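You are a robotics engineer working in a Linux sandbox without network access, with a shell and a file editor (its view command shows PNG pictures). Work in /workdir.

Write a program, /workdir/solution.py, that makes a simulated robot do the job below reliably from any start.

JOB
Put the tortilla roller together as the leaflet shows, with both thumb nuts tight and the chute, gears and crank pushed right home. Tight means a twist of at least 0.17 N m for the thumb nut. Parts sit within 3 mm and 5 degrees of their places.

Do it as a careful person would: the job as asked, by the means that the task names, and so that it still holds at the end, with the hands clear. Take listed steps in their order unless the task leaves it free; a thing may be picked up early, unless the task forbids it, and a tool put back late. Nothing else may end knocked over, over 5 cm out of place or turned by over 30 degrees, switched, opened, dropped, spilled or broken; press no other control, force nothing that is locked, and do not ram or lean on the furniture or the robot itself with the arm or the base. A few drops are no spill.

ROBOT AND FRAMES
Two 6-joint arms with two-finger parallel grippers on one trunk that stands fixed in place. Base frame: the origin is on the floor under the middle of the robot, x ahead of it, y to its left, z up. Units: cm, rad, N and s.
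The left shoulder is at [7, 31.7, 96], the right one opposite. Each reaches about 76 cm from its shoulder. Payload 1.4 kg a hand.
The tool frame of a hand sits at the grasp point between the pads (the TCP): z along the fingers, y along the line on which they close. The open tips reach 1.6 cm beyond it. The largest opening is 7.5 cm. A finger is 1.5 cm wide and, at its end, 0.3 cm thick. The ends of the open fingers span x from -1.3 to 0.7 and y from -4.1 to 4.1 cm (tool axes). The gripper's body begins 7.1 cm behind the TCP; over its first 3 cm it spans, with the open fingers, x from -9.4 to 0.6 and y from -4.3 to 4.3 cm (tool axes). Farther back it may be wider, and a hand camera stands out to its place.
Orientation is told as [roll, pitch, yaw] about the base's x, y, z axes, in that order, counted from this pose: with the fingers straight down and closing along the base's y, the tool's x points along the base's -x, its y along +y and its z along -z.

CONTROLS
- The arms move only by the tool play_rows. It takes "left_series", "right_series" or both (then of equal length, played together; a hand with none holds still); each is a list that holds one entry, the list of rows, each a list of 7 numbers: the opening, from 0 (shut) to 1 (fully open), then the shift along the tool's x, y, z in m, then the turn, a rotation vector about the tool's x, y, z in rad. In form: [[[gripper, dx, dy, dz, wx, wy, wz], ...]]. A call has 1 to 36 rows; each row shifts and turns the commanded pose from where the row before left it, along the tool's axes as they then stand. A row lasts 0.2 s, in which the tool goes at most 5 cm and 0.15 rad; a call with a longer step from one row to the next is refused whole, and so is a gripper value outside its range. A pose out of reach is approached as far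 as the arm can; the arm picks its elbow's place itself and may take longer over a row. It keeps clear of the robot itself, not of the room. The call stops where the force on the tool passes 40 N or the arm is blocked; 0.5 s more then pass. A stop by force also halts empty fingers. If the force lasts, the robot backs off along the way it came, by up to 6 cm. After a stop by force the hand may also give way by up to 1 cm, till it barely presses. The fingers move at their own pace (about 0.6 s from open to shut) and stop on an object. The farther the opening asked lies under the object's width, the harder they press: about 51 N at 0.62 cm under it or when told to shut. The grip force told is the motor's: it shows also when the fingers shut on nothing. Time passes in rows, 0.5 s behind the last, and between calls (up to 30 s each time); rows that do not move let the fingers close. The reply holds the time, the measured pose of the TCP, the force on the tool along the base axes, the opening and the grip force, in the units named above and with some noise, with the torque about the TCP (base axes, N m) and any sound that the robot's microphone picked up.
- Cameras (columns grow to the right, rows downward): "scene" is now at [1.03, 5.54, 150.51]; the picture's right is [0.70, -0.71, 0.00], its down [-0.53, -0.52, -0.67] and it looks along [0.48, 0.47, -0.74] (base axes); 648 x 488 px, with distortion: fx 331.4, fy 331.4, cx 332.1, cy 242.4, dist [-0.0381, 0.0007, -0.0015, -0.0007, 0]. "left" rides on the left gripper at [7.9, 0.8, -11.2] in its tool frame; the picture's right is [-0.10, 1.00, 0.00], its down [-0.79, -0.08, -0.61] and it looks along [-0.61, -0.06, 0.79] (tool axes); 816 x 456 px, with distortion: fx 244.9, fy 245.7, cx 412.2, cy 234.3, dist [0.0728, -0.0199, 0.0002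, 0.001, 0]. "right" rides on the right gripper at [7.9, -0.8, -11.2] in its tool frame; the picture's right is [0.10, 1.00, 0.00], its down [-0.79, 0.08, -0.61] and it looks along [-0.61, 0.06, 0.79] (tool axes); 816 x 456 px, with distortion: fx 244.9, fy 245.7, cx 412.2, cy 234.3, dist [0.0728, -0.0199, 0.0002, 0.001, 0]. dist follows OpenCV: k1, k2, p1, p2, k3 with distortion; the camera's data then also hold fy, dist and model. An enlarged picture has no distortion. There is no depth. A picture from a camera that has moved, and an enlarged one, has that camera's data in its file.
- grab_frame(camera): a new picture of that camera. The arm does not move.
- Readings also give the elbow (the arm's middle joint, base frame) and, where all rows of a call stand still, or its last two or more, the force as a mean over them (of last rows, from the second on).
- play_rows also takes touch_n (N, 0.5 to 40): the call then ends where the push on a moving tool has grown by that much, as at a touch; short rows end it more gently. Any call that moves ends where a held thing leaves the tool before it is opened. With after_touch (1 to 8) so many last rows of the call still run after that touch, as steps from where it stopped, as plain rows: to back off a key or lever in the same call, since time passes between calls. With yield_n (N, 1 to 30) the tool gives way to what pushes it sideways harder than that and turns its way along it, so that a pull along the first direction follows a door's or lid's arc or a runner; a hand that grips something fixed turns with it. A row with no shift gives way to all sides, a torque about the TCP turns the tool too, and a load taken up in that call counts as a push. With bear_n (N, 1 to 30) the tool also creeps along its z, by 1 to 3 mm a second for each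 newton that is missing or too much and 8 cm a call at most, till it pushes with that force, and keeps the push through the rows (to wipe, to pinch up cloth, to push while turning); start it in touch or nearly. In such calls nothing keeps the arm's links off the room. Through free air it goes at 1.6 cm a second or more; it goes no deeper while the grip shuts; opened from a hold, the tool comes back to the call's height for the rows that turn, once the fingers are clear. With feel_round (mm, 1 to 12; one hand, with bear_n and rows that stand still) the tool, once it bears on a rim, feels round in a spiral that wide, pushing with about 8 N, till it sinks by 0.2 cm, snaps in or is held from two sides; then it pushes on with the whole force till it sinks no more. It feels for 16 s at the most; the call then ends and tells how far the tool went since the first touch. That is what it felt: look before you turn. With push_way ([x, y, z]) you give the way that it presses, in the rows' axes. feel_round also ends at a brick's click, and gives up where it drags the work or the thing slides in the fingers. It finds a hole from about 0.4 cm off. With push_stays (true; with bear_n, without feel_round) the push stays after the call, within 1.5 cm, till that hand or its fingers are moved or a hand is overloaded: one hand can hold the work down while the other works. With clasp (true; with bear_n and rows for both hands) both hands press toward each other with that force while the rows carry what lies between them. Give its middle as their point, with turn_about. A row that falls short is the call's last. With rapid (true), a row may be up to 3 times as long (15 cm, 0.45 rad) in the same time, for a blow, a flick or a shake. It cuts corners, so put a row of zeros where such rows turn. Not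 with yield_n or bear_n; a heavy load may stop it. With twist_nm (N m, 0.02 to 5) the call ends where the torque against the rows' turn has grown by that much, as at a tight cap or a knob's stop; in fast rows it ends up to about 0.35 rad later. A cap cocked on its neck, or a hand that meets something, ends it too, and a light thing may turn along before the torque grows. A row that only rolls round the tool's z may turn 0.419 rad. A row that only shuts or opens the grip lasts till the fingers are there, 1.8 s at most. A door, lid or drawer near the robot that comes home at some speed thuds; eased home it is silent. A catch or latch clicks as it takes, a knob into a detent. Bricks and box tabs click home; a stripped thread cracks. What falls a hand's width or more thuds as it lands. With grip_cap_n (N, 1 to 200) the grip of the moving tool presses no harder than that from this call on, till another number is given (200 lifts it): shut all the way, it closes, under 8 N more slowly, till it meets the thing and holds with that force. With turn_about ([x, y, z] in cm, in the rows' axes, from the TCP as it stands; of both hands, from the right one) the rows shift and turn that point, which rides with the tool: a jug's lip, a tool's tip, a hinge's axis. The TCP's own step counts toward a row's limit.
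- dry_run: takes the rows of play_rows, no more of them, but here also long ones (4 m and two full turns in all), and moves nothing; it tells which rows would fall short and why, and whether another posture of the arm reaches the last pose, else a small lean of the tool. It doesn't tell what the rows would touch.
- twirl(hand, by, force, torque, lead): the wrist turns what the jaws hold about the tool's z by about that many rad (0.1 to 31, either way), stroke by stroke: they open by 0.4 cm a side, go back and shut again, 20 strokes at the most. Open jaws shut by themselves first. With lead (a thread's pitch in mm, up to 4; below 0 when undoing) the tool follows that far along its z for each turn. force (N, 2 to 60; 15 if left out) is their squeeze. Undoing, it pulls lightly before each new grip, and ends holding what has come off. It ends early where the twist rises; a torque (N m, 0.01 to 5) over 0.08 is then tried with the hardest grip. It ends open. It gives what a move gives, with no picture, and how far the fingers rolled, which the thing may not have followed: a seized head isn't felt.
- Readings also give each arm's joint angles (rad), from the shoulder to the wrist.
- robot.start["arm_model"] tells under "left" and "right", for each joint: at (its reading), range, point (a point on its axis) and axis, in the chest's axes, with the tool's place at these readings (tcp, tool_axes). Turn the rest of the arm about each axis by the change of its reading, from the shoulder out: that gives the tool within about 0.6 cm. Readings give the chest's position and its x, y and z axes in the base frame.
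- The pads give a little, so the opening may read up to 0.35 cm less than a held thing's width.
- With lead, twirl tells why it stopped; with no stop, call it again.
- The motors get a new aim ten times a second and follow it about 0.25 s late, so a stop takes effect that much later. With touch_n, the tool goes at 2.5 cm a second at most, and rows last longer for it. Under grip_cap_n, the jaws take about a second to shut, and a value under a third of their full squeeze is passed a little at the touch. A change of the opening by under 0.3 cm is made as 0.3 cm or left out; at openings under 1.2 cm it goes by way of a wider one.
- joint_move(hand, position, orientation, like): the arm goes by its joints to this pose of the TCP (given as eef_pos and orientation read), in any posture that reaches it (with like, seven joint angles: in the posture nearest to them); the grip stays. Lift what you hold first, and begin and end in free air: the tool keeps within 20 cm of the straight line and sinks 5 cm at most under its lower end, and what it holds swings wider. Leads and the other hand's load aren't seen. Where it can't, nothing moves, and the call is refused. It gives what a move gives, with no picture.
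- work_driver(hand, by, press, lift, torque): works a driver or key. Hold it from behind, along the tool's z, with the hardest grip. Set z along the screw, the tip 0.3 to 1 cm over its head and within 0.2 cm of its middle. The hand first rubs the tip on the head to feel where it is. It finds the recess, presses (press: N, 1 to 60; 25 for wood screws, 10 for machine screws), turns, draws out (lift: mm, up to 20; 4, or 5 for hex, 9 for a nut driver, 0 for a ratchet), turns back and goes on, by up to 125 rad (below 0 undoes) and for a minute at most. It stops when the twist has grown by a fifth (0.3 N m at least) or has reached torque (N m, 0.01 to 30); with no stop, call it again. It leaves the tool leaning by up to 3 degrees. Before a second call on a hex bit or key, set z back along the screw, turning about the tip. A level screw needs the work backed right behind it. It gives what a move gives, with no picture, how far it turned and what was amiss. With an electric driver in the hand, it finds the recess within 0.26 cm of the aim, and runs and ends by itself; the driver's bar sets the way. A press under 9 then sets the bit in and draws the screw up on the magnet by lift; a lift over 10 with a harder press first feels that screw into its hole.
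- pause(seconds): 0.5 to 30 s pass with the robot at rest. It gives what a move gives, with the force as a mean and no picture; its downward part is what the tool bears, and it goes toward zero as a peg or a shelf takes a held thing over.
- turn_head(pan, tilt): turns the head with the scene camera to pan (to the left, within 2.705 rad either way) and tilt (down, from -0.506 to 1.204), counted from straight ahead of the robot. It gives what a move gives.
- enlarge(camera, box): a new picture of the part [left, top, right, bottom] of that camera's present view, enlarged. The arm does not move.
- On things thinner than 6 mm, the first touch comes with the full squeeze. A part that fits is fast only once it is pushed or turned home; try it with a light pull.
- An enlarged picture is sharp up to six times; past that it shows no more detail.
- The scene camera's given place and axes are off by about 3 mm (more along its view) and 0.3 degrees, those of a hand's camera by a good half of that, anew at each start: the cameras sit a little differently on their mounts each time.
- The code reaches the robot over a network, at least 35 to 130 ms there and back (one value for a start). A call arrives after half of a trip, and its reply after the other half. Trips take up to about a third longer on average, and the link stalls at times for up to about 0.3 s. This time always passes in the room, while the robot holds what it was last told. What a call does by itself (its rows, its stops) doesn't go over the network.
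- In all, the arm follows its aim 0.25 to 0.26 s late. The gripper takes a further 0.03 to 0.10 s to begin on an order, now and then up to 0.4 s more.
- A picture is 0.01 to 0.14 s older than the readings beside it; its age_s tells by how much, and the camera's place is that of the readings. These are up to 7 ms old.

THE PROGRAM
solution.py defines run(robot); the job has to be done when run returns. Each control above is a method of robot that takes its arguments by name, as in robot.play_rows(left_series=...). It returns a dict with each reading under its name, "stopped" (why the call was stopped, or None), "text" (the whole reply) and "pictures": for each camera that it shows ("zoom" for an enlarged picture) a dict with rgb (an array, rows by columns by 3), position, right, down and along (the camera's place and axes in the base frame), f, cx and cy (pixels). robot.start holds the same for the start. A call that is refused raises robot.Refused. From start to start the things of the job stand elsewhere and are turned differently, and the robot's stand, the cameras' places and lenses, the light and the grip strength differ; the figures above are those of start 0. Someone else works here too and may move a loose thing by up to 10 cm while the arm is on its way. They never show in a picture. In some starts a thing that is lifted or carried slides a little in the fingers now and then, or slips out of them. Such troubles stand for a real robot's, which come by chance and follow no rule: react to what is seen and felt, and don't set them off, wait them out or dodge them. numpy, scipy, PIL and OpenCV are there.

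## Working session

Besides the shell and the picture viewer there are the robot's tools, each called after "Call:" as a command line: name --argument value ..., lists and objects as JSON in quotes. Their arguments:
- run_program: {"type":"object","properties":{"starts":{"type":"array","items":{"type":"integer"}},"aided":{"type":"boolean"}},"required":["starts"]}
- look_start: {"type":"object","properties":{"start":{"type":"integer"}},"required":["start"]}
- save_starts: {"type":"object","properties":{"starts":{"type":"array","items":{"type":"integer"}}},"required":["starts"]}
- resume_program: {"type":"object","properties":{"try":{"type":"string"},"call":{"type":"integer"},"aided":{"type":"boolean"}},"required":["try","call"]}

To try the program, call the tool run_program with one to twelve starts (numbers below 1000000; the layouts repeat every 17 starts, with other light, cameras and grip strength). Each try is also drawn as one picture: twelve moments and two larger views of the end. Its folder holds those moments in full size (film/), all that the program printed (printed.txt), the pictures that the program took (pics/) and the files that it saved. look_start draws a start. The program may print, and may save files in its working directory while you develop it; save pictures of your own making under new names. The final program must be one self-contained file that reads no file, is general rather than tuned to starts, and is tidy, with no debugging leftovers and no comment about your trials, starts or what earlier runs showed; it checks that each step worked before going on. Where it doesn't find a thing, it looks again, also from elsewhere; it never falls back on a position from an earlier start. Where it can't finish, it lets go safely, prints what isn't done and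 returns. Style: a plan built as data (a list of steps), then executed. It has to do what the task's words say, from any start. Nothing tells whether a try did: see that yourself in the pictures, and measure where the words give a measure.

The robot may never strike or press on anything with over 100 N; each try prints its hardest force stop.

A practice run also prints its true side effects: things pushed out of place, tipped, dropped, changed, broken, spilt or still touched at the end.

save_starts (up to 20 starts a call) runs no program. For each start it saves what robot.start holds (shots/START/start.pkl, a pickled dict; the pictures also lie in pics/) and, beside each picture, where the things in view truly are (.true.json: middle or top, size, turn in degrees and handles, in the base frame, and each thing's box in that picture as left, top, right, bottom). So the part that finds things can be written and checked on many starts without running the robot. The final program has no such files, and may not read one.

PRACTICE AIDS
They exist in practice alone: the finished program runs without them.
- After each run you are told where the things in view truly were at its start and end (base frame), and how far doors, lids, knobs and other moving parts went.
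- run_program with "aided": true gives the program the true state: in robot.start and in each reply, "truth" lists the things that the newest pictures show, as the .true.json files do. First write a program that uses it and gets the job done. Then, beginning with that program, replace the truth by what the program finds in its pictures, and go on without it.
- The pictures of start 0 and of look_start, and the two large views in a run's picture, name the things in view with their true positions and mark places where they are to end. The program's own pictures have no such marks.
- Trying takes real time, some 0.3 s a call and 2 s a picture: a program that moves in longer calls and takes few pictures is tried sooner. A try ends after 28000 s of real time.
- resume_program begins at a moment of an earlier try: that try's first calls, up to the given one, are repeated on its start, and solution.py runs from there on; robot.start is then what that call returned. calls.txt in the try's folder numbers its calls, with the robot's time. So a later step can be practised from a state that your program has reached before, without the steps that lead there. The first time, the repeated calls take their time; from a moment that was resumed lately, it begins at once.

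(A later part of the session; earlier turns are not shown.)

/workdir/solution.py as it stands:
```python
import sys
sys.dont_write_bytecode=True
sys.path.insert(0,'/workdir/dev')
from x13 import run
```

```bash
cd /workdir; ls; wc -l src/*.py; ls dev; cat mk.sh; cat src/a_geometry.py src/b_shape.py
```

```text
dev
fits.sh
mk.sh
montage.py
pics
runs
shots
solution.py
src
start0
tile.py
truths.py
   80 src/a_geometry.py
  172 src/b_shape.py
  213 src/c_models.py
  227 src/d_vision.py
  293 src/e_arm.py
  119 src/f_room.py
  181 src/g_plan.py
  184 src/i_hands.py
  178 src/j_find.py
   31 src/k_steps.py
 1678 total
FP.pkl
FP2.pkl
_all.py
bundle.py
cache
core0.py
e1.py
e2.py
e3.py
f5.pkl
frames.pkl
grid.py
lib.py
ls.py
m_fing.py
m_fing2.py
m_frame.py
m_parts.py
m_parts2.py
m_parts3.py
run.py
t1.py
t10.py
t11.py
t12.py
t13.py
t14.py
t15.py
t16.py
t17.py
t18.py
t2.py
t3.py
t4.py
t5.py
t6.py
t7.py
t8.py
t9.py
x1.py
x10.py
x11.py
x12.py
x13.py
x2.py
x3.py
x4.py
x5.py
x6.py
x7.py
x8.py
x9.py
#!/bin/bash
# make a stub solution.py that runs dev/$1.py
cat > /workdir/solution.py <<F
import sys
sys.dont_write_bytecode=True
sys.path.insert(0,'/workdir/dev')
from $1 import run
F
import copy
import itertools

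import cv2
import numpy as np
from scipy.sparse.csgraph import dijkstra
from scipy.spatial.transform import Rotation

# ---------------------------------------------------------------- geometry (cm, rad)

DEG = np.pi / 180
X, Y, Z = np.eye(3)


def rigid(R=None, p=(0, 0, 0)):
    M = np.eye(4)
    if R is not None:
        M[:3, :3] = R
    M[:3, 3] = p
    return M


def shift(x=0.0, y=0.0, z=0.0):
    return rigid(None, (x, y, z))


def rotation(vector):
    return cv2.Rodrigues(np.array(vector, float))[0]


def turn(axis, angle, about=(0, 0, 0)):
    R = rotation(np.multiply(axis, angle))
    return rigid(R, about - R @ about)


def turn_of(M):
    return Rotation.from_matrix(M[:3, :3]).as_rotvec()


def inverse(M):
    return rigid(M[:3, :3].T, -M[:3, :3].T @ M[:3, 3])


def moved(M, points):
    return np.asarray(points, float) @ M[:3, :3].T + M[:3, 3]


def norm(v):
    return float(np.linalg.norm(v))


def unit(v):
    return np.asarray(v, float) / max(norm(v), 1e-12)


def wrap(angle, period=2 * np.pi):
    return (angle + period / 2) % period - period / 2


def nudge(twist, pivot=(0, 0, 0)):
    """The motion that turns by twist[3:] about the pivot and shifts by twist[:3]."""
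    R = rotation(twist[3:])
    return rigid(R, pivot - R @ pivot + twist[:3])


def gap(A, B):
    """The twist about A's origin that takes pose A to pose B."""
    return np.concatenate([B[:3, 3] - A[:3, 3], turn_of(B @ inverse(A))])


def between(A, B, share):
    return nudge(gap(A, B) * share, A[:3, 3]) @ A


def heading(M):
    return np.arctan2(M[1, 0], M[0, 0])


def corners(low, high):
    return np.array([[x, y, z] for x in (low[0], high[0]) for y in (low[1], high[1]) for z in (low[2], high[2])])


# ---------------------------------------------------------------- shapes

ALONG_X = rigid(np.array([Y, Z, X]).T)


def circle(radius, count=32, centre=(0, 0), start=0.0, sweep=None):
    angles = start + (np.arange(count) * 2 * np.pi / count if sweep is None else np.linspace(0, sweep, count))
    return np.stack([np.cos(angles), np.sin(angles)], 1) * np.reshape(radius, (-1, 1)) + centre


def rectangle(x0, x1, y0, y1):
    return np.array([[x0, y0], [x1, y0], [x1, y1], [x0, y1]], float)


def level(outline, z):
    return np.column_stack([outline, np.full(len(outline), z)])


def loft(rings, bores=(), at=np.eye(4), creases=True, paint=None):
    """A solid through counter-clockwise rings, listed from below; each bore is a list of rings too."""
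    points, faces, lids = [], [], ([], [])
    for k, stack in enumerate([rings, *bores]):
        loops = []
        for ring in stack:
            loops.append(list(range(len(points), len(points) + len(ring))))
            points += list(ring[::-1] if k else ring)
        for low, high in zip(loops, loops[1:]):
            faces += [[[low[i - 1], low[i], high[i], high[i - 1]]] for i in range(len(low))]
        lids[0].append(loops[0][::-1])
        lids[1].append(loops[-1])
    return moved(at, points), faces + list(lids), creases, paint


def prism(outline, low, high, holes=(), **more):
    return loft([level(outline, low), level(outline, high)], [[level(h, low), level(h, high)] for h in holes], **more)


def lathe(profile, count=32, centre=(0, 0), **more):
    return loft([level(circle(r, count, centre), z) for r, z in profile], **more)


def block(low, high, **more):
    return prism(rectangle(low[0], high[0], low[1], high[1]), low[2], high[2], **more)


class Shape:
    """The faces and edges of a rigid thing, as a camera would see them."""

    def __init__(self, *solids, paint='any'):
        self.paints = tuple(dict.fromkeys(solid[3] or paint for solid in solids))
        sides, creased, painted, count, face = [], [], [], 0, 0
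        for points, faces, creases, own_paint in solids:
            for loops in faces:
                sides += [(count + loop[i - 1], count + loop[i], face) for loop in loops for i in range(len(loop))]
                creased.append(creases)
                painted.append(self.paints.index(own_paint or paint))
                face += 1
            count += len(points)
        self.points = np.vstack([solid[0] for solid in solids])
        self.low, self.high = self.points.min(0), self.points.max(0)
        self.sides = np.array(sides)
        self.first = np.searchsorted(self.sides[:, 2], np.arange(face))
        normals = np.add.reduceat(np.cross(self.points[self.sides[:, 0]], self.points[self.sides[:, 1]]), self.first)
        self.normals = normals / np.maximum(np.linalg.norm(normals, axis=1, keepdims=True), 1e-12)
        owner = {(a, b): f for a, b, f in sides}
        self.edges = np.array([(a, b, f, owner[b, a]) for a, b, f in sides if a < b])
        bend = (self.normals[self.edges[:, 2]] * self.normals[self.edges[:, 3]]).sum(1)
        self.sharp = (bend < np.cos(26 * DEG)) & np.array(creased)[self.edges[:, 2]]
        self.painted = np.array(painted)[self.edges[:, 2]]

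    def seen_from(self, M):
        """Corners, face normals and face offsets in the camera's axes; an offset under 0 faces the camera."""
        points, normals = moved(M, self.points), self.normals @ M[:3, :3].T
        return points, normals, (normals * points[self.sides[self.first, 0]]).sum(1)

    def hides(self, M, spots):
        """Which of these spots (camera axes) lie behind the shape."""
        points, normals, offsets = self.seen_from(M)
        hidden = np.zeros(len(spots), bool)
        front = (offsets < -1e-6) & (np.minimum.reduceat(points[self.sides[:, 0], 2], self.first) > 0.3)
        if not front.any():
            return hidden
        flat = (points[:, :2] / np.maximum(points[:, 2:], 0.3)).astype(np.float32)
        rays = spots / spots[:, 2:]
        sides = self.sides[front[self.sides[:, 2]]]
        a, b = flat[sides[:, 0]], flat[sides[:, 1]]
        near = np.flatnonzero(((rays[:, :2] > a.min(0)) & (rays[:, :2] < a.max(0))).all(1))
        u, v = rays[near, :1].astype(np.float32), rays[near, 1:2].astype(np.float32)
        rise = b[:, 1] - a[:, 1]
        slope = (b[:, 0] - a[:, 0]) / np.where(rise == 0, 1, rise)
        crossed = ((a[:, 1] > v) != (b[:, 1] > v)) & (u < a[:, 0] + (v - a[:, 1]) * slope)
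        inside = np.logical_xor.reduceat(crossed, np.searchsorted(sides[:, 2], np.flatnonzero(front)), axis=1)
        depth = offsets[front] / np.minimum(rays[near] @ normals[front].T, -1e-9)
        hidden[near] = (inside & (depth < spots[near, 2:] - 0.04)).any(1)
        return hidden

    def edge_spots(self, M, view, most):
        """Evenly spread spots on the edges in view: the edge and the share along it, for each."""
        points, _, offsets = self.seen_from(M)
        one, other = offsets[self.edges[:, 2]] < 0, offsets[self.edges[:, 3]] < 0
        ahead = (points[self.edges[:, :2], 2] > 1).all(1)
        chosen = np.flatnonzero(((one != other) | (one & self.sharp)) & ahead)
        if not len(chosen):
            return chosen, np.zeros(0)
        a, b = points[self.edges[chosen, 0]], points[self.edges[chosen, 1]]
        lengths = np.minimum(np.linalg.norm(view.pixels(b) - view.pixels(a), axis=1), 2500) + 1e-9
        ends = np.cumsum(lengths)
        marks = np.arange(1, ends[-1], 2.5)
        which = np.searchsorted(ends, marks)
        share = 1 - (ends[which] - marks) / lengths[which]
        keep = np.flatnonzero(view.shows(view.pixels(a[which] + (b - a)[which] * share[:, None]), 4))
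        if len(keep) > most:
            keep = keep[np.linspace(0, len(keep) - 1, most).astype(int)]
        return chosen[which[keep]], share[keep]

    def on_edges(self, edges, share):
        a, b = self.points[self.edges[edges, 0]], self.points[self.edges[edges, 1]]
        return a + (b - a) * share[:, None], b - a


# ---------------------------------------------------------------- solids to keep clear of

def box(low, high, at=np.eye(4)):
    low, high = np.array(low, float), np.array(high, float)
    return at @ shift(*(low + high) / 2), (high - low) / 2, False


def rod(radius, low, high, centre=(0, 0), at=np.eye(4)):
    return at @ shift(*centre, (low + high) / 2), np.array([radius, radius, (high - low) / 2]), True


def placed(solids, pose):
    return [(pose @ M, half, is_round) for M, half, is_round in solids]


def skin(solids, step=1.2):
    """Points all over the surface of the solids."""
    points = []
    for M, half, is_round in solids:
        marks = [np.linspace(-h, h, int(2 * h / step) + 2) for h in half]
        if is_round:
            ring = circle(half[0], 4 * int(half[0] / step + 2))
            own = np.vstack([level(ring, z) for z in marks[2]])
        else:
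            own = np.stack(np.meshgrid(*marks), -1).reshape(-1, 3)
            own = own[(np.abs(own) > half - 1e-6).any(1)]
        points.append(moved(M, own))
    return np.vstack(points)


class Obstacles:
    def __init__(self, solids):
        poses = np.array([solid[0] for solid in solids])
        self.axes, self.centres = poses[:, :3, :3], poses[:, :3, 3]
        self.halves = np.array([solid[1] for solid in solids])
        self.round = np.array([solid[2] for solid in solids])
        self.spans = np.einsum('mij,mj->mi', np.abs(self.axes), self.halves)

    def distance(self, points, far):
        """How far each point lies from the nearest solid (below 0: inside), up to `far`."""
        flat = np.ascontiguousarray(points.reshape(-1, 3).T)
        least = np.full(flat.shape[1], far)
        low, high = flat.min(1) - far, flat.max(1) + far
        for k in np.flatnonzero(((self.centres + self.spans > low) & (self.centres - self.spans < high)).all(1)):
            own = np.abs(self.axes[k].T @ flat - (self.centres[k] @ self.axes[k])[:, None])
            if self.round[k]:
                own[0], own[1] = np.hypot(own[0], own[1]), 0
            own -= self.halves[k][:, None]
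            least = np.minimum(least, np.sqrt((np.maximum(own, 0) ** 2).sum(0)) + np.minimum(own.max(0), 0))
        return least.reshape(points.shape[:-1])
```

```bash
cd /workdir; cat src/c_models.py
```

```text
# ---------------------------------------------------------------- the machine and its parts
# The machine's axes: origin on the table between the studs, x to the crank's side, y to the back, z up.

TABLE, BOARD_TOP = 74.0, 0.8
BASE_TOP, AXLE_HEIGHT, WALL_TOP, STUD_TOP = 1.27, 9.56, 11.3, 13.5
STUD_X, AXLE_Y, ROD_Y = 7.7, 2.1, 5.42
LEFT_END, RIGHT_END = 10.6, 11.0
TOOTH, FINGER_END = 2 * np.pi / 28, 1.55


def mirrored(half):
    half = np.array(half, float)
    return np.vstack([half, half[::-1] * [-1, 1]])


def spins(axis, count):
    return [turn(axis, 2 * np.pi * k / count) for k in range(count)]


def frame_shape():
    wall = mirrored([(7.19, BASE_TOP), (6.41, 10.86), (6.0, WALL_TOP), (AXLE_Y + 0.79, WALL_TOP), (AXLE_Y + 0.635, 10.9),
                     *circle(0.635, 9, (AXLE_Y, 9.59), 0, -np.pi), (AXLE_Y - 0.635, 10.9), (AXLE_Y - 0.79, WALL_TOP)])
    window = np.vstack([circle(1.63, 9, (k * 2.12, 4.66), -k * np.pi / 2, np.pi) for k in (1, -1)])
    bends = [(8.21, 9.2), (-8.21, 9.2), (-8.21, -9.2), (8.21, -9.2)]
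    rings = [level(np.vstack([circle(radius, 4, centre, k * np.pi / 2, np.pi / 2) for k, centre in enumerate(bends)]), z)
             for radius, z in ((0.19, 0.08), (0.27, 0.27), (0.27, 1.0), (0.19, 1.19), (0.02, BASE_TOP))]
    solids = [loft(rings, creases=False), block((-6.9, 6.15, BASE_TOP), (6.9, 6.75, 2.5))]
    for k in (-1, 1):
        solids += [prism(wall, k * STUD_X - 0.8, k * STUD_X + 0.8, [window], at=ALONG_X),
                   lathe([(0.4, -6.9), (0.4, 6.9)], 16, (k * ROD_Y, 10.1), at=ALONG_X, paint='any'),
                   lathe([(0.27, WALL_TOP), (0.27, 13.35), (0.17, STUD_TOP)], 16, (k * STUD_X, 0), creases=False, paint='any')]
        solids += [lathe([(0.54, BASE_TOP), (0.38, 1.47)], 16, (k * 6.0, y), creases=False) for y in (-8.45, 8.45)]
    return Shape(*solids, paint='green')


def frame_solids():
    solids = [box((-8.5, -9.5, 0), (8.5, 9.5, BASE_TOP)), box((-6.9, 6.15, 0), (6.9, 6.75, 2.5))]
    for k in (-1, 1):
        x = k * STUD_X
        solids += [box((x - 0.8, -7.19, 0), (x + 0.8, 7.19, 5)), box((x - 0.8, -6.9, 5), (x + 0.8, 6.9, 8.9)),
                   box((x - 0.8, -6.55, 8.9), (x + 0.8, 6.55, WALL_TOP)),
                   rod(0.4, -6.9, 6.9, (k * ROD_Y, 10.1), ALONG_X), rod(0.3, WALL_TOP, STUD_TOP, (x, 0))]
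    return solids


def grips(point, closing, approach, width, depths, tilts=range(-70, 71, 10), cost=0.0):
    """Ways to pinch a point: (the tool's pose, the width held, how poor a hold it is)."""
    found = []
    for depth in depths:
        for tilt in tilts:
            z = rotation(np.multiply(closing, tilt * DEG)) @ approach
            for y in (np.array(closing, float), np.negative(closing)):
                pose = rigid(np.array([np.cross(y, z), y, z]).T, point) @ shift(0.35 * depth - 0.06, 0, depth - FINGER_END)
                found.append((pose, width, cost + 0.5 * (max(depths) - depth)))
    return found


def all_round(ways, turns):
    return [(M @ pose, width, cost) for M in turns for pose, width, cost in ways]


class Kind:
    """A kind of part: its looks, its bulk, how it can be held and can lie, and which turns leave it the same.
    A hold that costs SLIGHT or more serves only to shift it a little."""

    def __init__(self, name, colour, shape, solids, ways, rests, alike=(np.eye(4),), axle=None):
        self.name, self.colour, self.shape, self.solids, self.alike, self.axle = name, colour, shape, solids, np.array(alike), axle
        self.skin = skin(solids)
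        self.core = np.array([moved(M, share * half * (np.arange(3) == half.argmax())) for M, half, _ in solids for share in (-0.6, 0, 0.6)])
        self.middle, self.size = (shape.low + shape.high) / 2, (shape.high - shape.low).max()
        self.grips, self.widths, self.costs = (np.array([way[k] for way in ways]) for k in range(3))
        self.rests = [shift(z=-moved(M, self.skin)[:, 2].min()) @ M @ shift(*-self.middle * [1, 1, 0]) for M in rests]


SLIGHT = 10
FULL_TURN = range(0, 360, 10)
UPRIGHT = np.eye(4)


def chute():
    wall = np.array([(-7.25, 0), (7.25, 0), (7.25, 5.8), (5.25, 5.8), (-7.25, 1.8)])
    slide = np.array([(-7.25, 0), (7.25, 5.0), (7.25, 5.3), (-7.25, 0.3)])
    shape = Shape(prism(wall, 6.4, 6.7, at=ALONG_X), prism(wall, -6.7, -6.4, at=ALONG_X),
                  prism(slide, -6.4, 6.4, at=ALONG_X, paint='any'), paint='green')
    slope = shift(0, -7.25, 0) @ turn(X, np.arctan2(5, 14.5))
    solids, ways = [box((-6.4, 0.1, 0), (6.4, 15.3, 0.28), slope)], []
    for x in (-6.55, 6.55):
        solids += [box((x - 0.15, 0.55, 0), (x + 0.15, 13.7, 1.6), slope), box((x - 0.15, -7.25, 0), (x + 0.15, 0, 1.8)),
                   box((x - 0.15, -1, 0), (x + 0.15, 7.25, 3.8)), box((x - 0.15, 5.25, 3.8), (x + 0.15, 7.25, 5.8))]
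        for y in (-4, -2.5, -1):
            ways += grips((x, y, 3.55 + 0.33 * y), X, -Z, 0.3, (0.55, 0.3), cost=-0.1 * y)
    return Kind('chute', 'any', shape, solids, ways, [UPRIGHT])


def square_end(end):
    """The chamfered square at the left end of a roller."""
    rings = [level(rectangle(-half, half, -half, half), x) for half, x in ((0.295, -end), (0.425, 0.14 - end), (0.425, -8.6))]
    return [loft(rings, at=ALONG_X), lathe([(0.6, -8.6), (0.6, -6.7)], 24, at=ALONG_X)]


def roller(name, right_end, square_right):
    solids = [lathe([(1.87, -6.7), (2.0, -6.57), (2.0, 6.57), (1.87, 6.7)], 48, at=ALONG_X), *square_end(LEFT_END)]
    if square_right:
        solids += [(moved(turn(Z, np.pi), solid[0]), *solid[1:]) for solid in square_end(right_end)]
    else:
        solids.append(lathe([(0.6, 6.7), (0.6, right_end)], 24, at=ALONG_X))
    bulk = [rod(2.0, -6.7, 6.7, at=ALONG_X), rod(0.55, -LEFT_END, right_end, at=ALONG_X)]
    ways = grips((0, 0, 0), Y, -Z, 4.0, (1.0, 0.6), range(-50, 51, 10))
    ways += [way for x in (-8.0, 8.0, 9.0) for way in grips((x, 0, 0), Y, -Z, 1.2, (0.7,), range(-60, 61, 10), SLIGHT)]
    return Kind(name, 'pale', Shape(*solids), bulk, ways, [UPRIGHT], spins(X, 36), X)


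def bar():
    pegs = [((-0.8, y - 0.6, 0), (0.8, y + 0.6, 1)) for y in (-AXLE_Y, AXLE_Y)]
    shape = Shape(prism(rectangle(-0.9, 0.9, -4, 4), 1, 2, [circle(0.34, 20)]),
                  *[block(*peg, paint='brass') for peg in pegs], paint='green')
    solids = [box((-0.9, -4, 1), (0.9, 4, 2))] + [box(*peg) for peg in pegs]
    ways = grips((0, 1.5, 1.55), X, -Z, 1.8, (0.5, 0.3, 0.1), FULL_TURN) + grips((0, 0, 1.5), Z, X, 1.0, (0.6,), cost=SLIGHT)
    for roll, yaw in itertools.product((-28, -14, 0, 14, 28), (-20, 0, 20)):
        skew, width = turn(Z, yaw * DEG) @ turn(Y, roll * DEG), 1.8 + (abs(roll) + 2 * abs(yaw)) / 100
        for y in (0, 3):
            askew = grips((0, 0, 0), X, -Z, width, (0.4,), cost=SLIGHT + (abs(roll) + abs(yaw)) / 20 + y / 6)
            ways += all_round(askew, [shift(0, y, 1.55) @ skew])
    return Kind('bar', 'green', shape, solids, ways, [UPRIGHT, turn(Y, np.pi / 2), turn(Y, np.pi)], spins(Z, 2))


def nut():
    shape = Shape(prism(circle(1.13), 0.45, 1.6, [circle(0.315, 16)]), lathe([(0.82, 0), (0.82, 0.45)], paint='brass'))
    ways = grips((0, 0, 1.05), Y, -Z, 2.3, (0.6, 0.4), range(-175, 180, 5))
    return Kind('nut', 'any', shape, [rod(1.15, 0, 1.6)], ways, [UPRIGHT, turn(X, np.pi), turn(X, np.pi / 2)], spins(Z, 24), Z)


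def gear():
    angles = (np.arange(28)[:, None] + 0.14 + np.array([-0.37, -0.14, 0.14, 0.37])).ravel() * TOOTH
    teeth = np.stack([np.cos(angles), np.sin(angles)], 1) * np.tile([1.95, 2.24, 2.24, 1.95], 28)[:, None]
    shape = Shape(prism(teeth, -0.8, 0.8, [rectangle(-0.475, 0.475, -0.475, 0.475)], at=ALONG_X), paint='brass')
    ways = grips((0, 0, 1.3), X, -Z, 1.6, (0.7, 0.45), (0,)) + grips((0, 0, 0), Y, -Z, 4.0, (0.6,), range(0, 91, 10), 0.6)
    ways += grips((0.45, 0, 0), Y, -Z, 4.0, (0.6, 0.3), range(-30, 91, 10), 0.8)
    alike = [M @ flip for M in spins(X, 4) for flip in spins(Z, 2)]
    return Kind('gear', 'gold', shape, [rod(2.0, -0.8, 0.8, at=ALONG_X)], all_round(ways, spins(X, 48)[:12]),
                [UPRIGHT, turn(Y, np.pi / 2)], alike, X)


def crank():
    end = (0, -6.6)
    shape = Shape(prism(circle(1.09), 0, 2.2, [rectangle(-0.455, 0.455, -0.455, 0.455)], at=ALONG_X),
                  block((0.2, -0.69, -5.75), (1.2, 0.69, -0.85)), lathe([(1.07, 0.2), (1.07, 1.2)], 32, end, at=ALONG_X),
                  lathe([(0.9, 1.2), (1.09, 1.8), (1.09, 6.0), (0.78, 6.6)], 32, end, at=ALONG_X, paint='brass'), paint='green')
    solids = [rod(1.1, 0, 2.2, at=ALONG_X), box((0.2, -0.7, -6.6), (1.2, 0.7, 0)), rod(1.1, 0.2, 6.6, end, ALONG_X)]
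    ways = grips((0.7, 0, -2.4), X, Y, 1.0, (0.8,), FULL_TURN) + grips((0.7, 0, -3.4), X, Y, 1.0, (0.8,), FULL_TURN, 0.2)
    return Kind('crank', 'green', shape, solids, ways, [turn(X, np.pi / 2), turn(X, -np.pi / 2)])


def hopper():
    plate = mirrored([(4.3, 2.5), (4.3, 0), (4.92, 0), (4.92, 1.2), (5.88, 1.2), (5.88, 0), (6.4, 0), (6.4, 3), (3.04, 3), (5.35, 7.8)])
    wall = np.array([(2.48, 2.5), (2.8, 2.5), (5.35, 7.8), (5.03, 7.8)])
    lean = shift(0, 2.64, 2.5) @ turn(X, -np.arctan2(2.55, 5.3))
    shape = Shape(*[solid for M in spins(Z, 2) for solid in (prism(plate, 6.1, 6.4, at=M @ ALONG_X), prism(wall, -6.1, 6.1, at=M @ ALONG_X))])
    half = [box((-6.4, -0.15, 0), (6.4, 0.15, 5.9), lean), box((6.1, -4, 2.5), (6.4, 4, 5.5)), box((6.1, -5, 5.5), (6.4, 5, 7.8)),
            box((6.1, -6.4, 0), (6.4, -4.3, 3)), box((6.1, 4.3, 0), (6.4, 6.4, 3))]
    ways = all_round(grips((0, 0, 4.9), Y, -Z, 0.3, (1.0,), range(-60, 61, 10)), [lean])
    ways += [way for y in (-2, 0, 2) for way in grips((6.25, y, 6.8), X, -Z, 0.3, (1.0,), cost=0.3 + 0.2 * abs(y))]
    return Kind('hopper', 'pale', shape, [solid for M in spins(Z, 2) for solid in placed(half, M)], ways, [UPRIGHT], spins(Z, 2))


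def board():
    blocks = [((-11.5, -10.2, 0), (11.5, 10.2, BOARD_TOP))]
    blocks += [((-6.5, k * y - 0.25, BOARD_TOP), (6.5, k * y + 0.25, 1.4)) for y in (1.9, 5.27, 9.07) for k in (-1, 1)]
    shape = Shape(*[block(*one) for one in blocks], paint='brass')
    return Kind('board', 'brass', shape, [box(*one) for one in blocks], [], [UPRIGHT], spins(Z, 2))


def leaflet():
    sheet, lean = ((-20.4, 0, 0.1), (20.4, 0.3, 31)), turn(X, -20 * DEG)
    return Kind('leaflet', 'any', Shape(block(*sheet, at=lean)), [box((-21, -0.3, 0), (21, 1, 32), lean), box((-21, 0, 0), (21, 14, 3))], [], [UPRIGHT])


GEAR_BLANK = Shape(lathe([(2.17, -0.8), (2.17, 0.8)], at=ALONG_X))
BOARD, LEAFLET = board(), leaflet()
FRAME, FRAME_SOLIDS = frame_shape(), frame_solids()
CHUTE, BAR, NUT, GEAR, CRANK, HOPPER = chute(), bar(), nut(), gear(), crank(), hopper()
PLAIN, FORMING = roller('plain roller', 10.0, False), roller('forming roller', RIGHT_END, True)


# ---------------------------------------------------------------- the hand, in the tool's axes

FINGER = np.array([(-6.5, -7.6, 0.45, 2.5), (-5.0, -6.3, 0.39, 2.1), (-1.1, -3.05, 0.11, 0.67), (FINGER_END, -0.5, 0.0, 0.27)])
FINGER_EDGE = 0.6


def hand_shape(opening, with_body=True):
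    """FINGER's rows give, from base to tip: z, the x of the sloping edge, the set-back of the pad and the thickness."""
    fingers = [loft([level(rectangle(x, FINGER_EDGE, *sorted(k * (opening / 2 + back + np.array([0, thick])))), z)
                     for z, x, back, thick in FINGER[0 if with_body else 1:]]) for k in (-1, 1)]
    return Shape(*fingers, *[block((-9.4, -6.5, -9.5), (0.7, 6.5, -6.5))] * with_body)


def hand_balls():
    """Balls that fill the shut hand: x, y, z, radius, and the way each goes as the hand opens."""
    balls = []
    for z in (1.42, 0.95, 0.35, -0.35, -1.1, -2.0, -3.0, -4.2, -5.5, -6.7):
        x, back, thick = (np.interp(z, FINGER[:, 0], FINGER[:, k]) for k in (1, 2, 3))
        radius = thick / 2
        across = np.linspace(x + radius, FINGER_EDGE - radius, int((FINGER_EDGE - x) / (0.45 + 1.2 * radius)) + 1)
        balls += [(u, k * (back + radius), z, radius, k) for u in across for k in (-1, 1)]
    balls += [(x, y, -8.3, 1.6, 0) for x in (-8.2, -5.7, -3.1, -0.6) for y in (-3.2, -1.1, 1.1, 3.2)]
    balls += [(-4.44, 0, -12, 3.5, 0), (-4.44, 0, -15, 3.5, 0), (-8.2, 0, -10.5, 2.3, 0), (8.5, 0, -12.2, 2.8, 0)]
    return np.array(balls + [(x, 0, -12.6, 1.6, 0) for x in (0, 2, 4, 6)])


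HAND = hand_balls()
```

```bash
cd /workdir; cat src/d_vision.py
```

```text
# ---------------------------------------------------------------- fitting shapes to pictures

def camera_pose(picture):
    u, _, v = np.linalg.svd(np.array([picture['right'], picture['down'], picture['along']], float).T)
    return rigid(u @ v, picture['position'])


def behind_balls(spots, centres, radii):
    """Which spots the balls hide from the origin."""
    ranges = np.linalg.norm(spots, axis=1, keepdims=True)
    along = spots / ranges @ centres.T
    return (((centres ** 2).sum(1) - along ** 2 < radii ** 2) & (along < ranges) & (along > 0)).any(1)


class View:
    """A picture without distortion, its camera's pose, and the (shape, pose) pairs and balls that may block it."""

    def __init__(self, picture, pose=None, blocked_by=()):
        self.pose = camera_pose(picture) if pose is None else pose
        self.blocked_by, self.balls = list(blocked_by), None
        self.focal = np.array([picture['f'], picture.get('fy', picture['f'])], float)
        self.centre = np.array([picture['cx'], picture['cy']], float)
        rgb = np.ascontiguousarray(picture['rgb'])
        if 'dist' in picture:
            K = np.array([[self.focal[0], 0, self.centre[0]], [0, self.focal[1], self.centre[1]], [0, 0, 1]])
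            maps = cv2.initUndistortRectifyMap(K, np.array(picture['dist'], float), None, K, rgb.shape[1::-1], cv2.CV_32FC1)
            rgb = cv2.remap(rgb, *maps, cv2.INTER_CUBIC, borderMode=cv2.BORDER_REPLICATE)
        self.rgb = rgb
        self.size = np.array(rgb.shape[1::-1])
        self.smooth = cv2.GaussianBlur(rgb.astype(np.float32), (0, 0), 0.7)
        opponents = np.float32([[0.5, 0.5, 0.5], [1.3, -1.3, 0], [0.6, 0.6, -1.2]])
        self.tones = cv2.transform(np.sqrt(self.smooth + 8) * 22, opponents)
        self.slopes, self.paints = {}, {}

    def paint(self, name):
        """How far each pixel has this paint's colour, from 0 to 1."""
        if name not in self.paints:
            red, green, blue = cv2.split(cv2.GaussianBlur(self.smooth, (0, 0), 0.7) + 4)
            greenness, warmth = (green - red) / (green + red), (red - blue) / (red + blue)
            share = {'green': (greenness - 0.05) / 0.07, 'brass': (warmth - 0.25) / 0.12, 'gold': (warmth - 0.5) / 0.12,
                     'pale': np.minimum((0.35 - warmth) / 0.1, (0.1 - greenness) / 0.05), 'any': np.ones_like(red)}[name]
            self.paints[name] = np.clip(share, 0, 1)
        return self.paints[name]

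    def pixels(self, spots):
        return spots[..., :2] / np.maximum(spots[..., 2:], 0.1) * self.focal + self.centre

    def project(self, points):
        return self.pixels(moved(inverse(self.pose), points))

    def on_plane(self, pixels, height):
        flat = (np.asarray(pixels, float) - self.centre) / self.focal
        rays = np.concatenate([flat, np.ones_like(flat[..., :1])], -1) @ self.pose[:3, :3].T
        return self.pose[:3, 3] + rays * (height - self.pose[2, 3]) / rays[..., 2:]

    def shows(self, pixels, border=0):
        return ((pixels >= border) & (pixels <= self.size - 1 - border)).all(-1)

    def unbounded(self):
        """The same view with nothing in the way."""
        view = copy.copy(self)
        view.blocked_by, view.balls = [], None
        return view

    def stencil(self, paint, size):
        """The same view, showing nothing but the patches of this paint, with gaps of `size` pixels closed."""
        view, disc = copy.copy(self), cv2.getStructuringElement(cv2.MORPH_ELLIPSE, (int(size) | 1,) * 2)
        patches = cv2.morphologyEx(self.paint(paint), cv2.MORPH_CLOSE, disc)
        view.tones, view.slopes = cv2.merge([cv2.GaussianBlur(patches, (0, 0), size / 8) * 60] * 3), {}
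        return view

    def edge_maps(self, step, paint):
        """How clearly an edge of this paint runs through each pixel, for eight directions, at one pixel in `step`."""
        if (step, paint) not in self.slopes:
            small, painted = (cv2.resize(image, None, fx=1 / step, fy=1 / step, interpolation=cv2.INTER_AREA)
                              for image in (self.tones, self.paint(paint)))
            gx, gy = (cv2.Sobel(small, cv2.CV_32F, *way, scale=1 / 8) for way in ((1, 0), (0, 1)))
            xx, yy, xy = (gx * gx).sum(2), (gy * gy).sum(2), (gx * gy).sum(2)
            size = np.sqrt(xx + yy) + 1e-6
            strength = size ** 2 / (size ** 2 + 7 ** 2) * cv2.dilate(painted, np.ones((3, 3), np.uint8))
            maps = [strength * np.maximum(((xx - yy) * np.cos(a) + 2 * xy * np.sin(a)) / size ** 2, 0) ** 3
                    for a in np.arange(8) * np.pi / 4]
            maps = [cv2.GaussianBlur(m, (0, 0), 0.8) - cv2.GaussianBlur(m, (0, 0), 5) for m in np.float32(maps)]
            self.slopes[step, paint] = np.pad(np.array(maps), ((0, 0), (1, 1), (1, 1)))
        return self.slopes[step, paint]


class Outline:
    """The visible edge spots of a shape in one view, and the picture's edges near them."""

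    def __init__(self, shape, pose, view, most=700):
        self.view, self.paints, self.to_camera = view, shape.paints, inverse(view.pose)
        M = self.to_camera @ pose
        edges, share = shape.edge_spots(M, view, most)
        spots = moved(M, shape.on_edges(edges, share)[0])
        clear = ~shape.hides(M, spots)
        for other, place in view.blocked_by:
            clear[clear] = ~other.hides(self.to_camera @ place, spots[clear])
        if view.balls is not None:
            clear &= ~behind_balls(spots, moved(self.to_camera, view.balls[0]), view.balls[1])
        self.edges, self.share = edges[clear], share[clear]
        self.painted = shape.painted[self.edges]
        self.points, ways = shape.on_edges(self.edges, self.share)
        self.pixels = self.at(pose)
        along = view.pixels(moved(M, self.points + ways * 0.01)) - self.pixels
        self.along = along / np.maximum(np.linalg.norm(along, axis=1, keepdims=True), 1e-12)
        self.across = self.along[:, ::-1] * [1, -1]
        self.ways = np.round(np.arctan2(self.across[:, 1], self.across[:, 0]) * 8 / np.pi).astype(int) % 8

    def at(self, pose):
        return self.view.pixels(moved(self.to_camera @ pose, self.points))

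    def agreement(self, pixels, step):
        """The mean edge strength under the spots, for a stack of places of them."""
        cell = np.floor((pixels + 0.5) / step).astype(int) + 1
        total = 0
        for k, paint in enumerate(self.paints):
            maps, own = self.view.edge_maps(step, paint), self.painted == k
            columns, rows = np.clip(cell[..., own, 0], 0, maps.shape[2] - 1), np.clip(cell[..., own, 1], 0, maps.shape[1] - 1)
            total = total + maps[self.ways[own], rows, columns].sum(-1)
        return total / max(len(self.ways), 1)

    def search(self, reach):
        """Finds the strongest few edges across each spot."""
        steps = np.arange(-reach - 2, reach + 3, dtype=np.float32)
        line = self.pixels[:, None] + self.across[:, None] * steps[:, None]
        profile = sum(cv2.remap(self.view.tones, np.float32(line + self.along[:, None] * k), None, cv2.INTER_LINEAR,
                                borderMode=cv2.BORDER_REPLICATE) for k in (-3, -1.5, 0, 1.5, 3)) / 5
        slope = np.linalg.norm(profile[:, 2:] - profile[:, :-2], axis=2) / 2
        before, here, after = slope[:, :-2], slope[:, 1:-1], slope[:, 2:]
        painted = np.choose(self.painted[:, None], [cv2.remap(self.view.paint(name), np.float32(line), None, cv2.INTER_LINEAR)
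                                                    for name in self.paints])
        peaks = np.where((here > before) & (here >= after) & (here > 2.5), here, 0) * np.maximum(painted[:, :-4], painted[:, 4:])
        places = steps[2:-2] + 0.5 * (before - after) / np.minimum(before - 2 * here + after, -1e-6)
        best = np.argsort(-peaks, axis=1)[:, :4]
        peaks = np.take_along_axis(peaks, best, 1)
        self.offsets = np.where(peaks > 0, np.take_along_axis(places, best, 1), 1e3)
        self.strengths = peaks ** 2 / (peaks ** 2 + 7 ** 2) * np.sqrt(peaks / np.maximum(peaks[:, :1], 1e-6))

    def support(self):
        """How strong an edge runs right through each spot, from 0 to 1."""
        self.search(3)
        return (self.strengths * np.exp(-0.5 * (self.offsets / 0.9) ** 2)).max(1)

    def slide(self, pose):
        return ((self.at(pose) - self.pixels) * self.across).sum(1)

    def pull(self, slide, blur):
        """How far each spot should slide to meet its edge, and how surely."""
        apart = self.offsets - slide[:, None]
        likely = self.strengths * np.exp(-0.5 * (apart / blur) ** 2)
        total = likely.sum(1) + 1e-9
        return (likely * apart).sum(1) / total, total / (total + 0.1)


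def leeway(pose, shifts, turns, axes=None):
    """The twists (columns, one sigma each) by which a pose may be wrong, along the given axes."""
    axes = np.eye(3) if axes is None else axes[:3, :3]
    return np.block([[axes * np.broadcast_to(shifts, 3), np.zeros((3, 3))],
                     [np.zeros((3, 3)), axes * np.broadcast_to(turns, 3)]])


class Fit:
    """The pose of a shape that best meets the edges in the views, starting from a guess."""

    def __init__(self, shape, guess, views, doubt, reach=None, pivot=None, most=700):
        self.shape, self.guess, self.views, self.doubt, self.most = shape, guess, views, doubt, most
        self.pivot = moved(guess, (shape.low + shape.high) / 2) if pivot is None else pivot
        self.state, self.firmness = np.zeros(doubt.shape[1]), np.eye(doubt.shape[1])
        self.match, self.count = 0.0, 0
        if reach is None:
            scale = max(view.focal[0] / norm(view.pose[:3, 3] - self.pivot) for view in views)
            reach = 3 * scale * max(np.linalg.norm(doubt[:3], 2), np.linalg.norm(doubt[3:], 2) * norm(shape.high - shape.low) / 4)
        for step, needed, span in ((8, 70, 200), (4, 24, 70), (2, 7, 16)):
            if reach > needed:
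                self.sweep(min(reach, span), step)
                reach = 2.5 * step
        for span, blurs in ((10, (5, 4, 3)), (6, (2.5, 2, 1.5)), (3, (1.2, 1, 0.8))):
            if span <= max(reach, 3) * 2:
                self.settle(span, blurs)
        self.pose = self.pose_at(self.state)
        self.spread = doubt @ np.linalg.inv(self.firmness) @ doubt.T

    def pose_at(self, state):
        return nudge(self.doubt @ state, self.pivot) @ self.guess

    def outlines(self, most):
        found = [Outline(self.shape, self.pose_at(self.state), view, most) for view in self.views]
        return [outline for outline in found if len(outline.points) >= 8]

    def nudged(self):
        return [self.pose_at(self.state + step) for step in np.eye(len(self.state)) * 1e-3]

    def sweep(self, reach, step):
        """Tries the three ways in which the doubt moves the outline most, on a grid."""
        outlines = self.outlines(250)
        if not outlines:
            return
        rates = [np.stack([o.at(pose) - o.pixels for pose in self.nudged()], -1) * 1e3 for o in outlines]
        stacked = np.concatenate(rates).reshape(-1, len(self.state))
        _, sizes, ways = np.linalg.svd(stacked, full_matrices=False)
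        sizes = sizes[:3] / np.sqrt(len(stacked) / 2)
        spans = [np.arange(-n, n + 1) * step / size for size in sizes for n in [int(min(reach, 3.5 * size) / step)]]
        grid = np.stack(np.meshgrid(*spans), -1).reshape(-1, len(spans))
        states = grid[(grid ** 2).sum(1) < 14] @ ways[:len(spans)]
        score = sum(o.agreement(o.pixels + np.einsum('nak,gk->gna', rate, states, optimize=True), step) * len(o.points)
                    for o, rate in zip(outlines, rates))
        self.state = self.state + states[np.argmax(score * np.exp(-0.02 * ((states + self.state) ** 2).sum(1)))]

    def settle(self, span, blurs):
        outlines = self.outlines(self.most)
        self.count = sum(len(o.points) for o in outlines)
        if not outlines:
            return
        for outline in outlines:
            outline.search(span)
        rates = np.concatenate([np.stack([o.slide(pose) for pose in self.nudged()], 1) * 1e3 for o in outlines])
        worth = np.concatenate([np.full(len(o.points), min(0.4, 120 / len(o.points))) for o in outlines])
        for blur in np.repeat(blurs, 3):
            pose = self.pose_at(self.state)
            pull, sure = (np.concatenate(x) for x in zip(*(o.pull(o.slide(pose), blur) for o in outlines)))
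            weighted = rates.T * sure * worth / max(blur / 2, 0.6) ** 2
            self.firmness = weighted @ rates + np.eye(len(self.state))
            self.state = self.state + 1.3 * np.linalg.solve(self.firmness, weighted @ pull - self.state)
        self.match = float(sure.mean())
```

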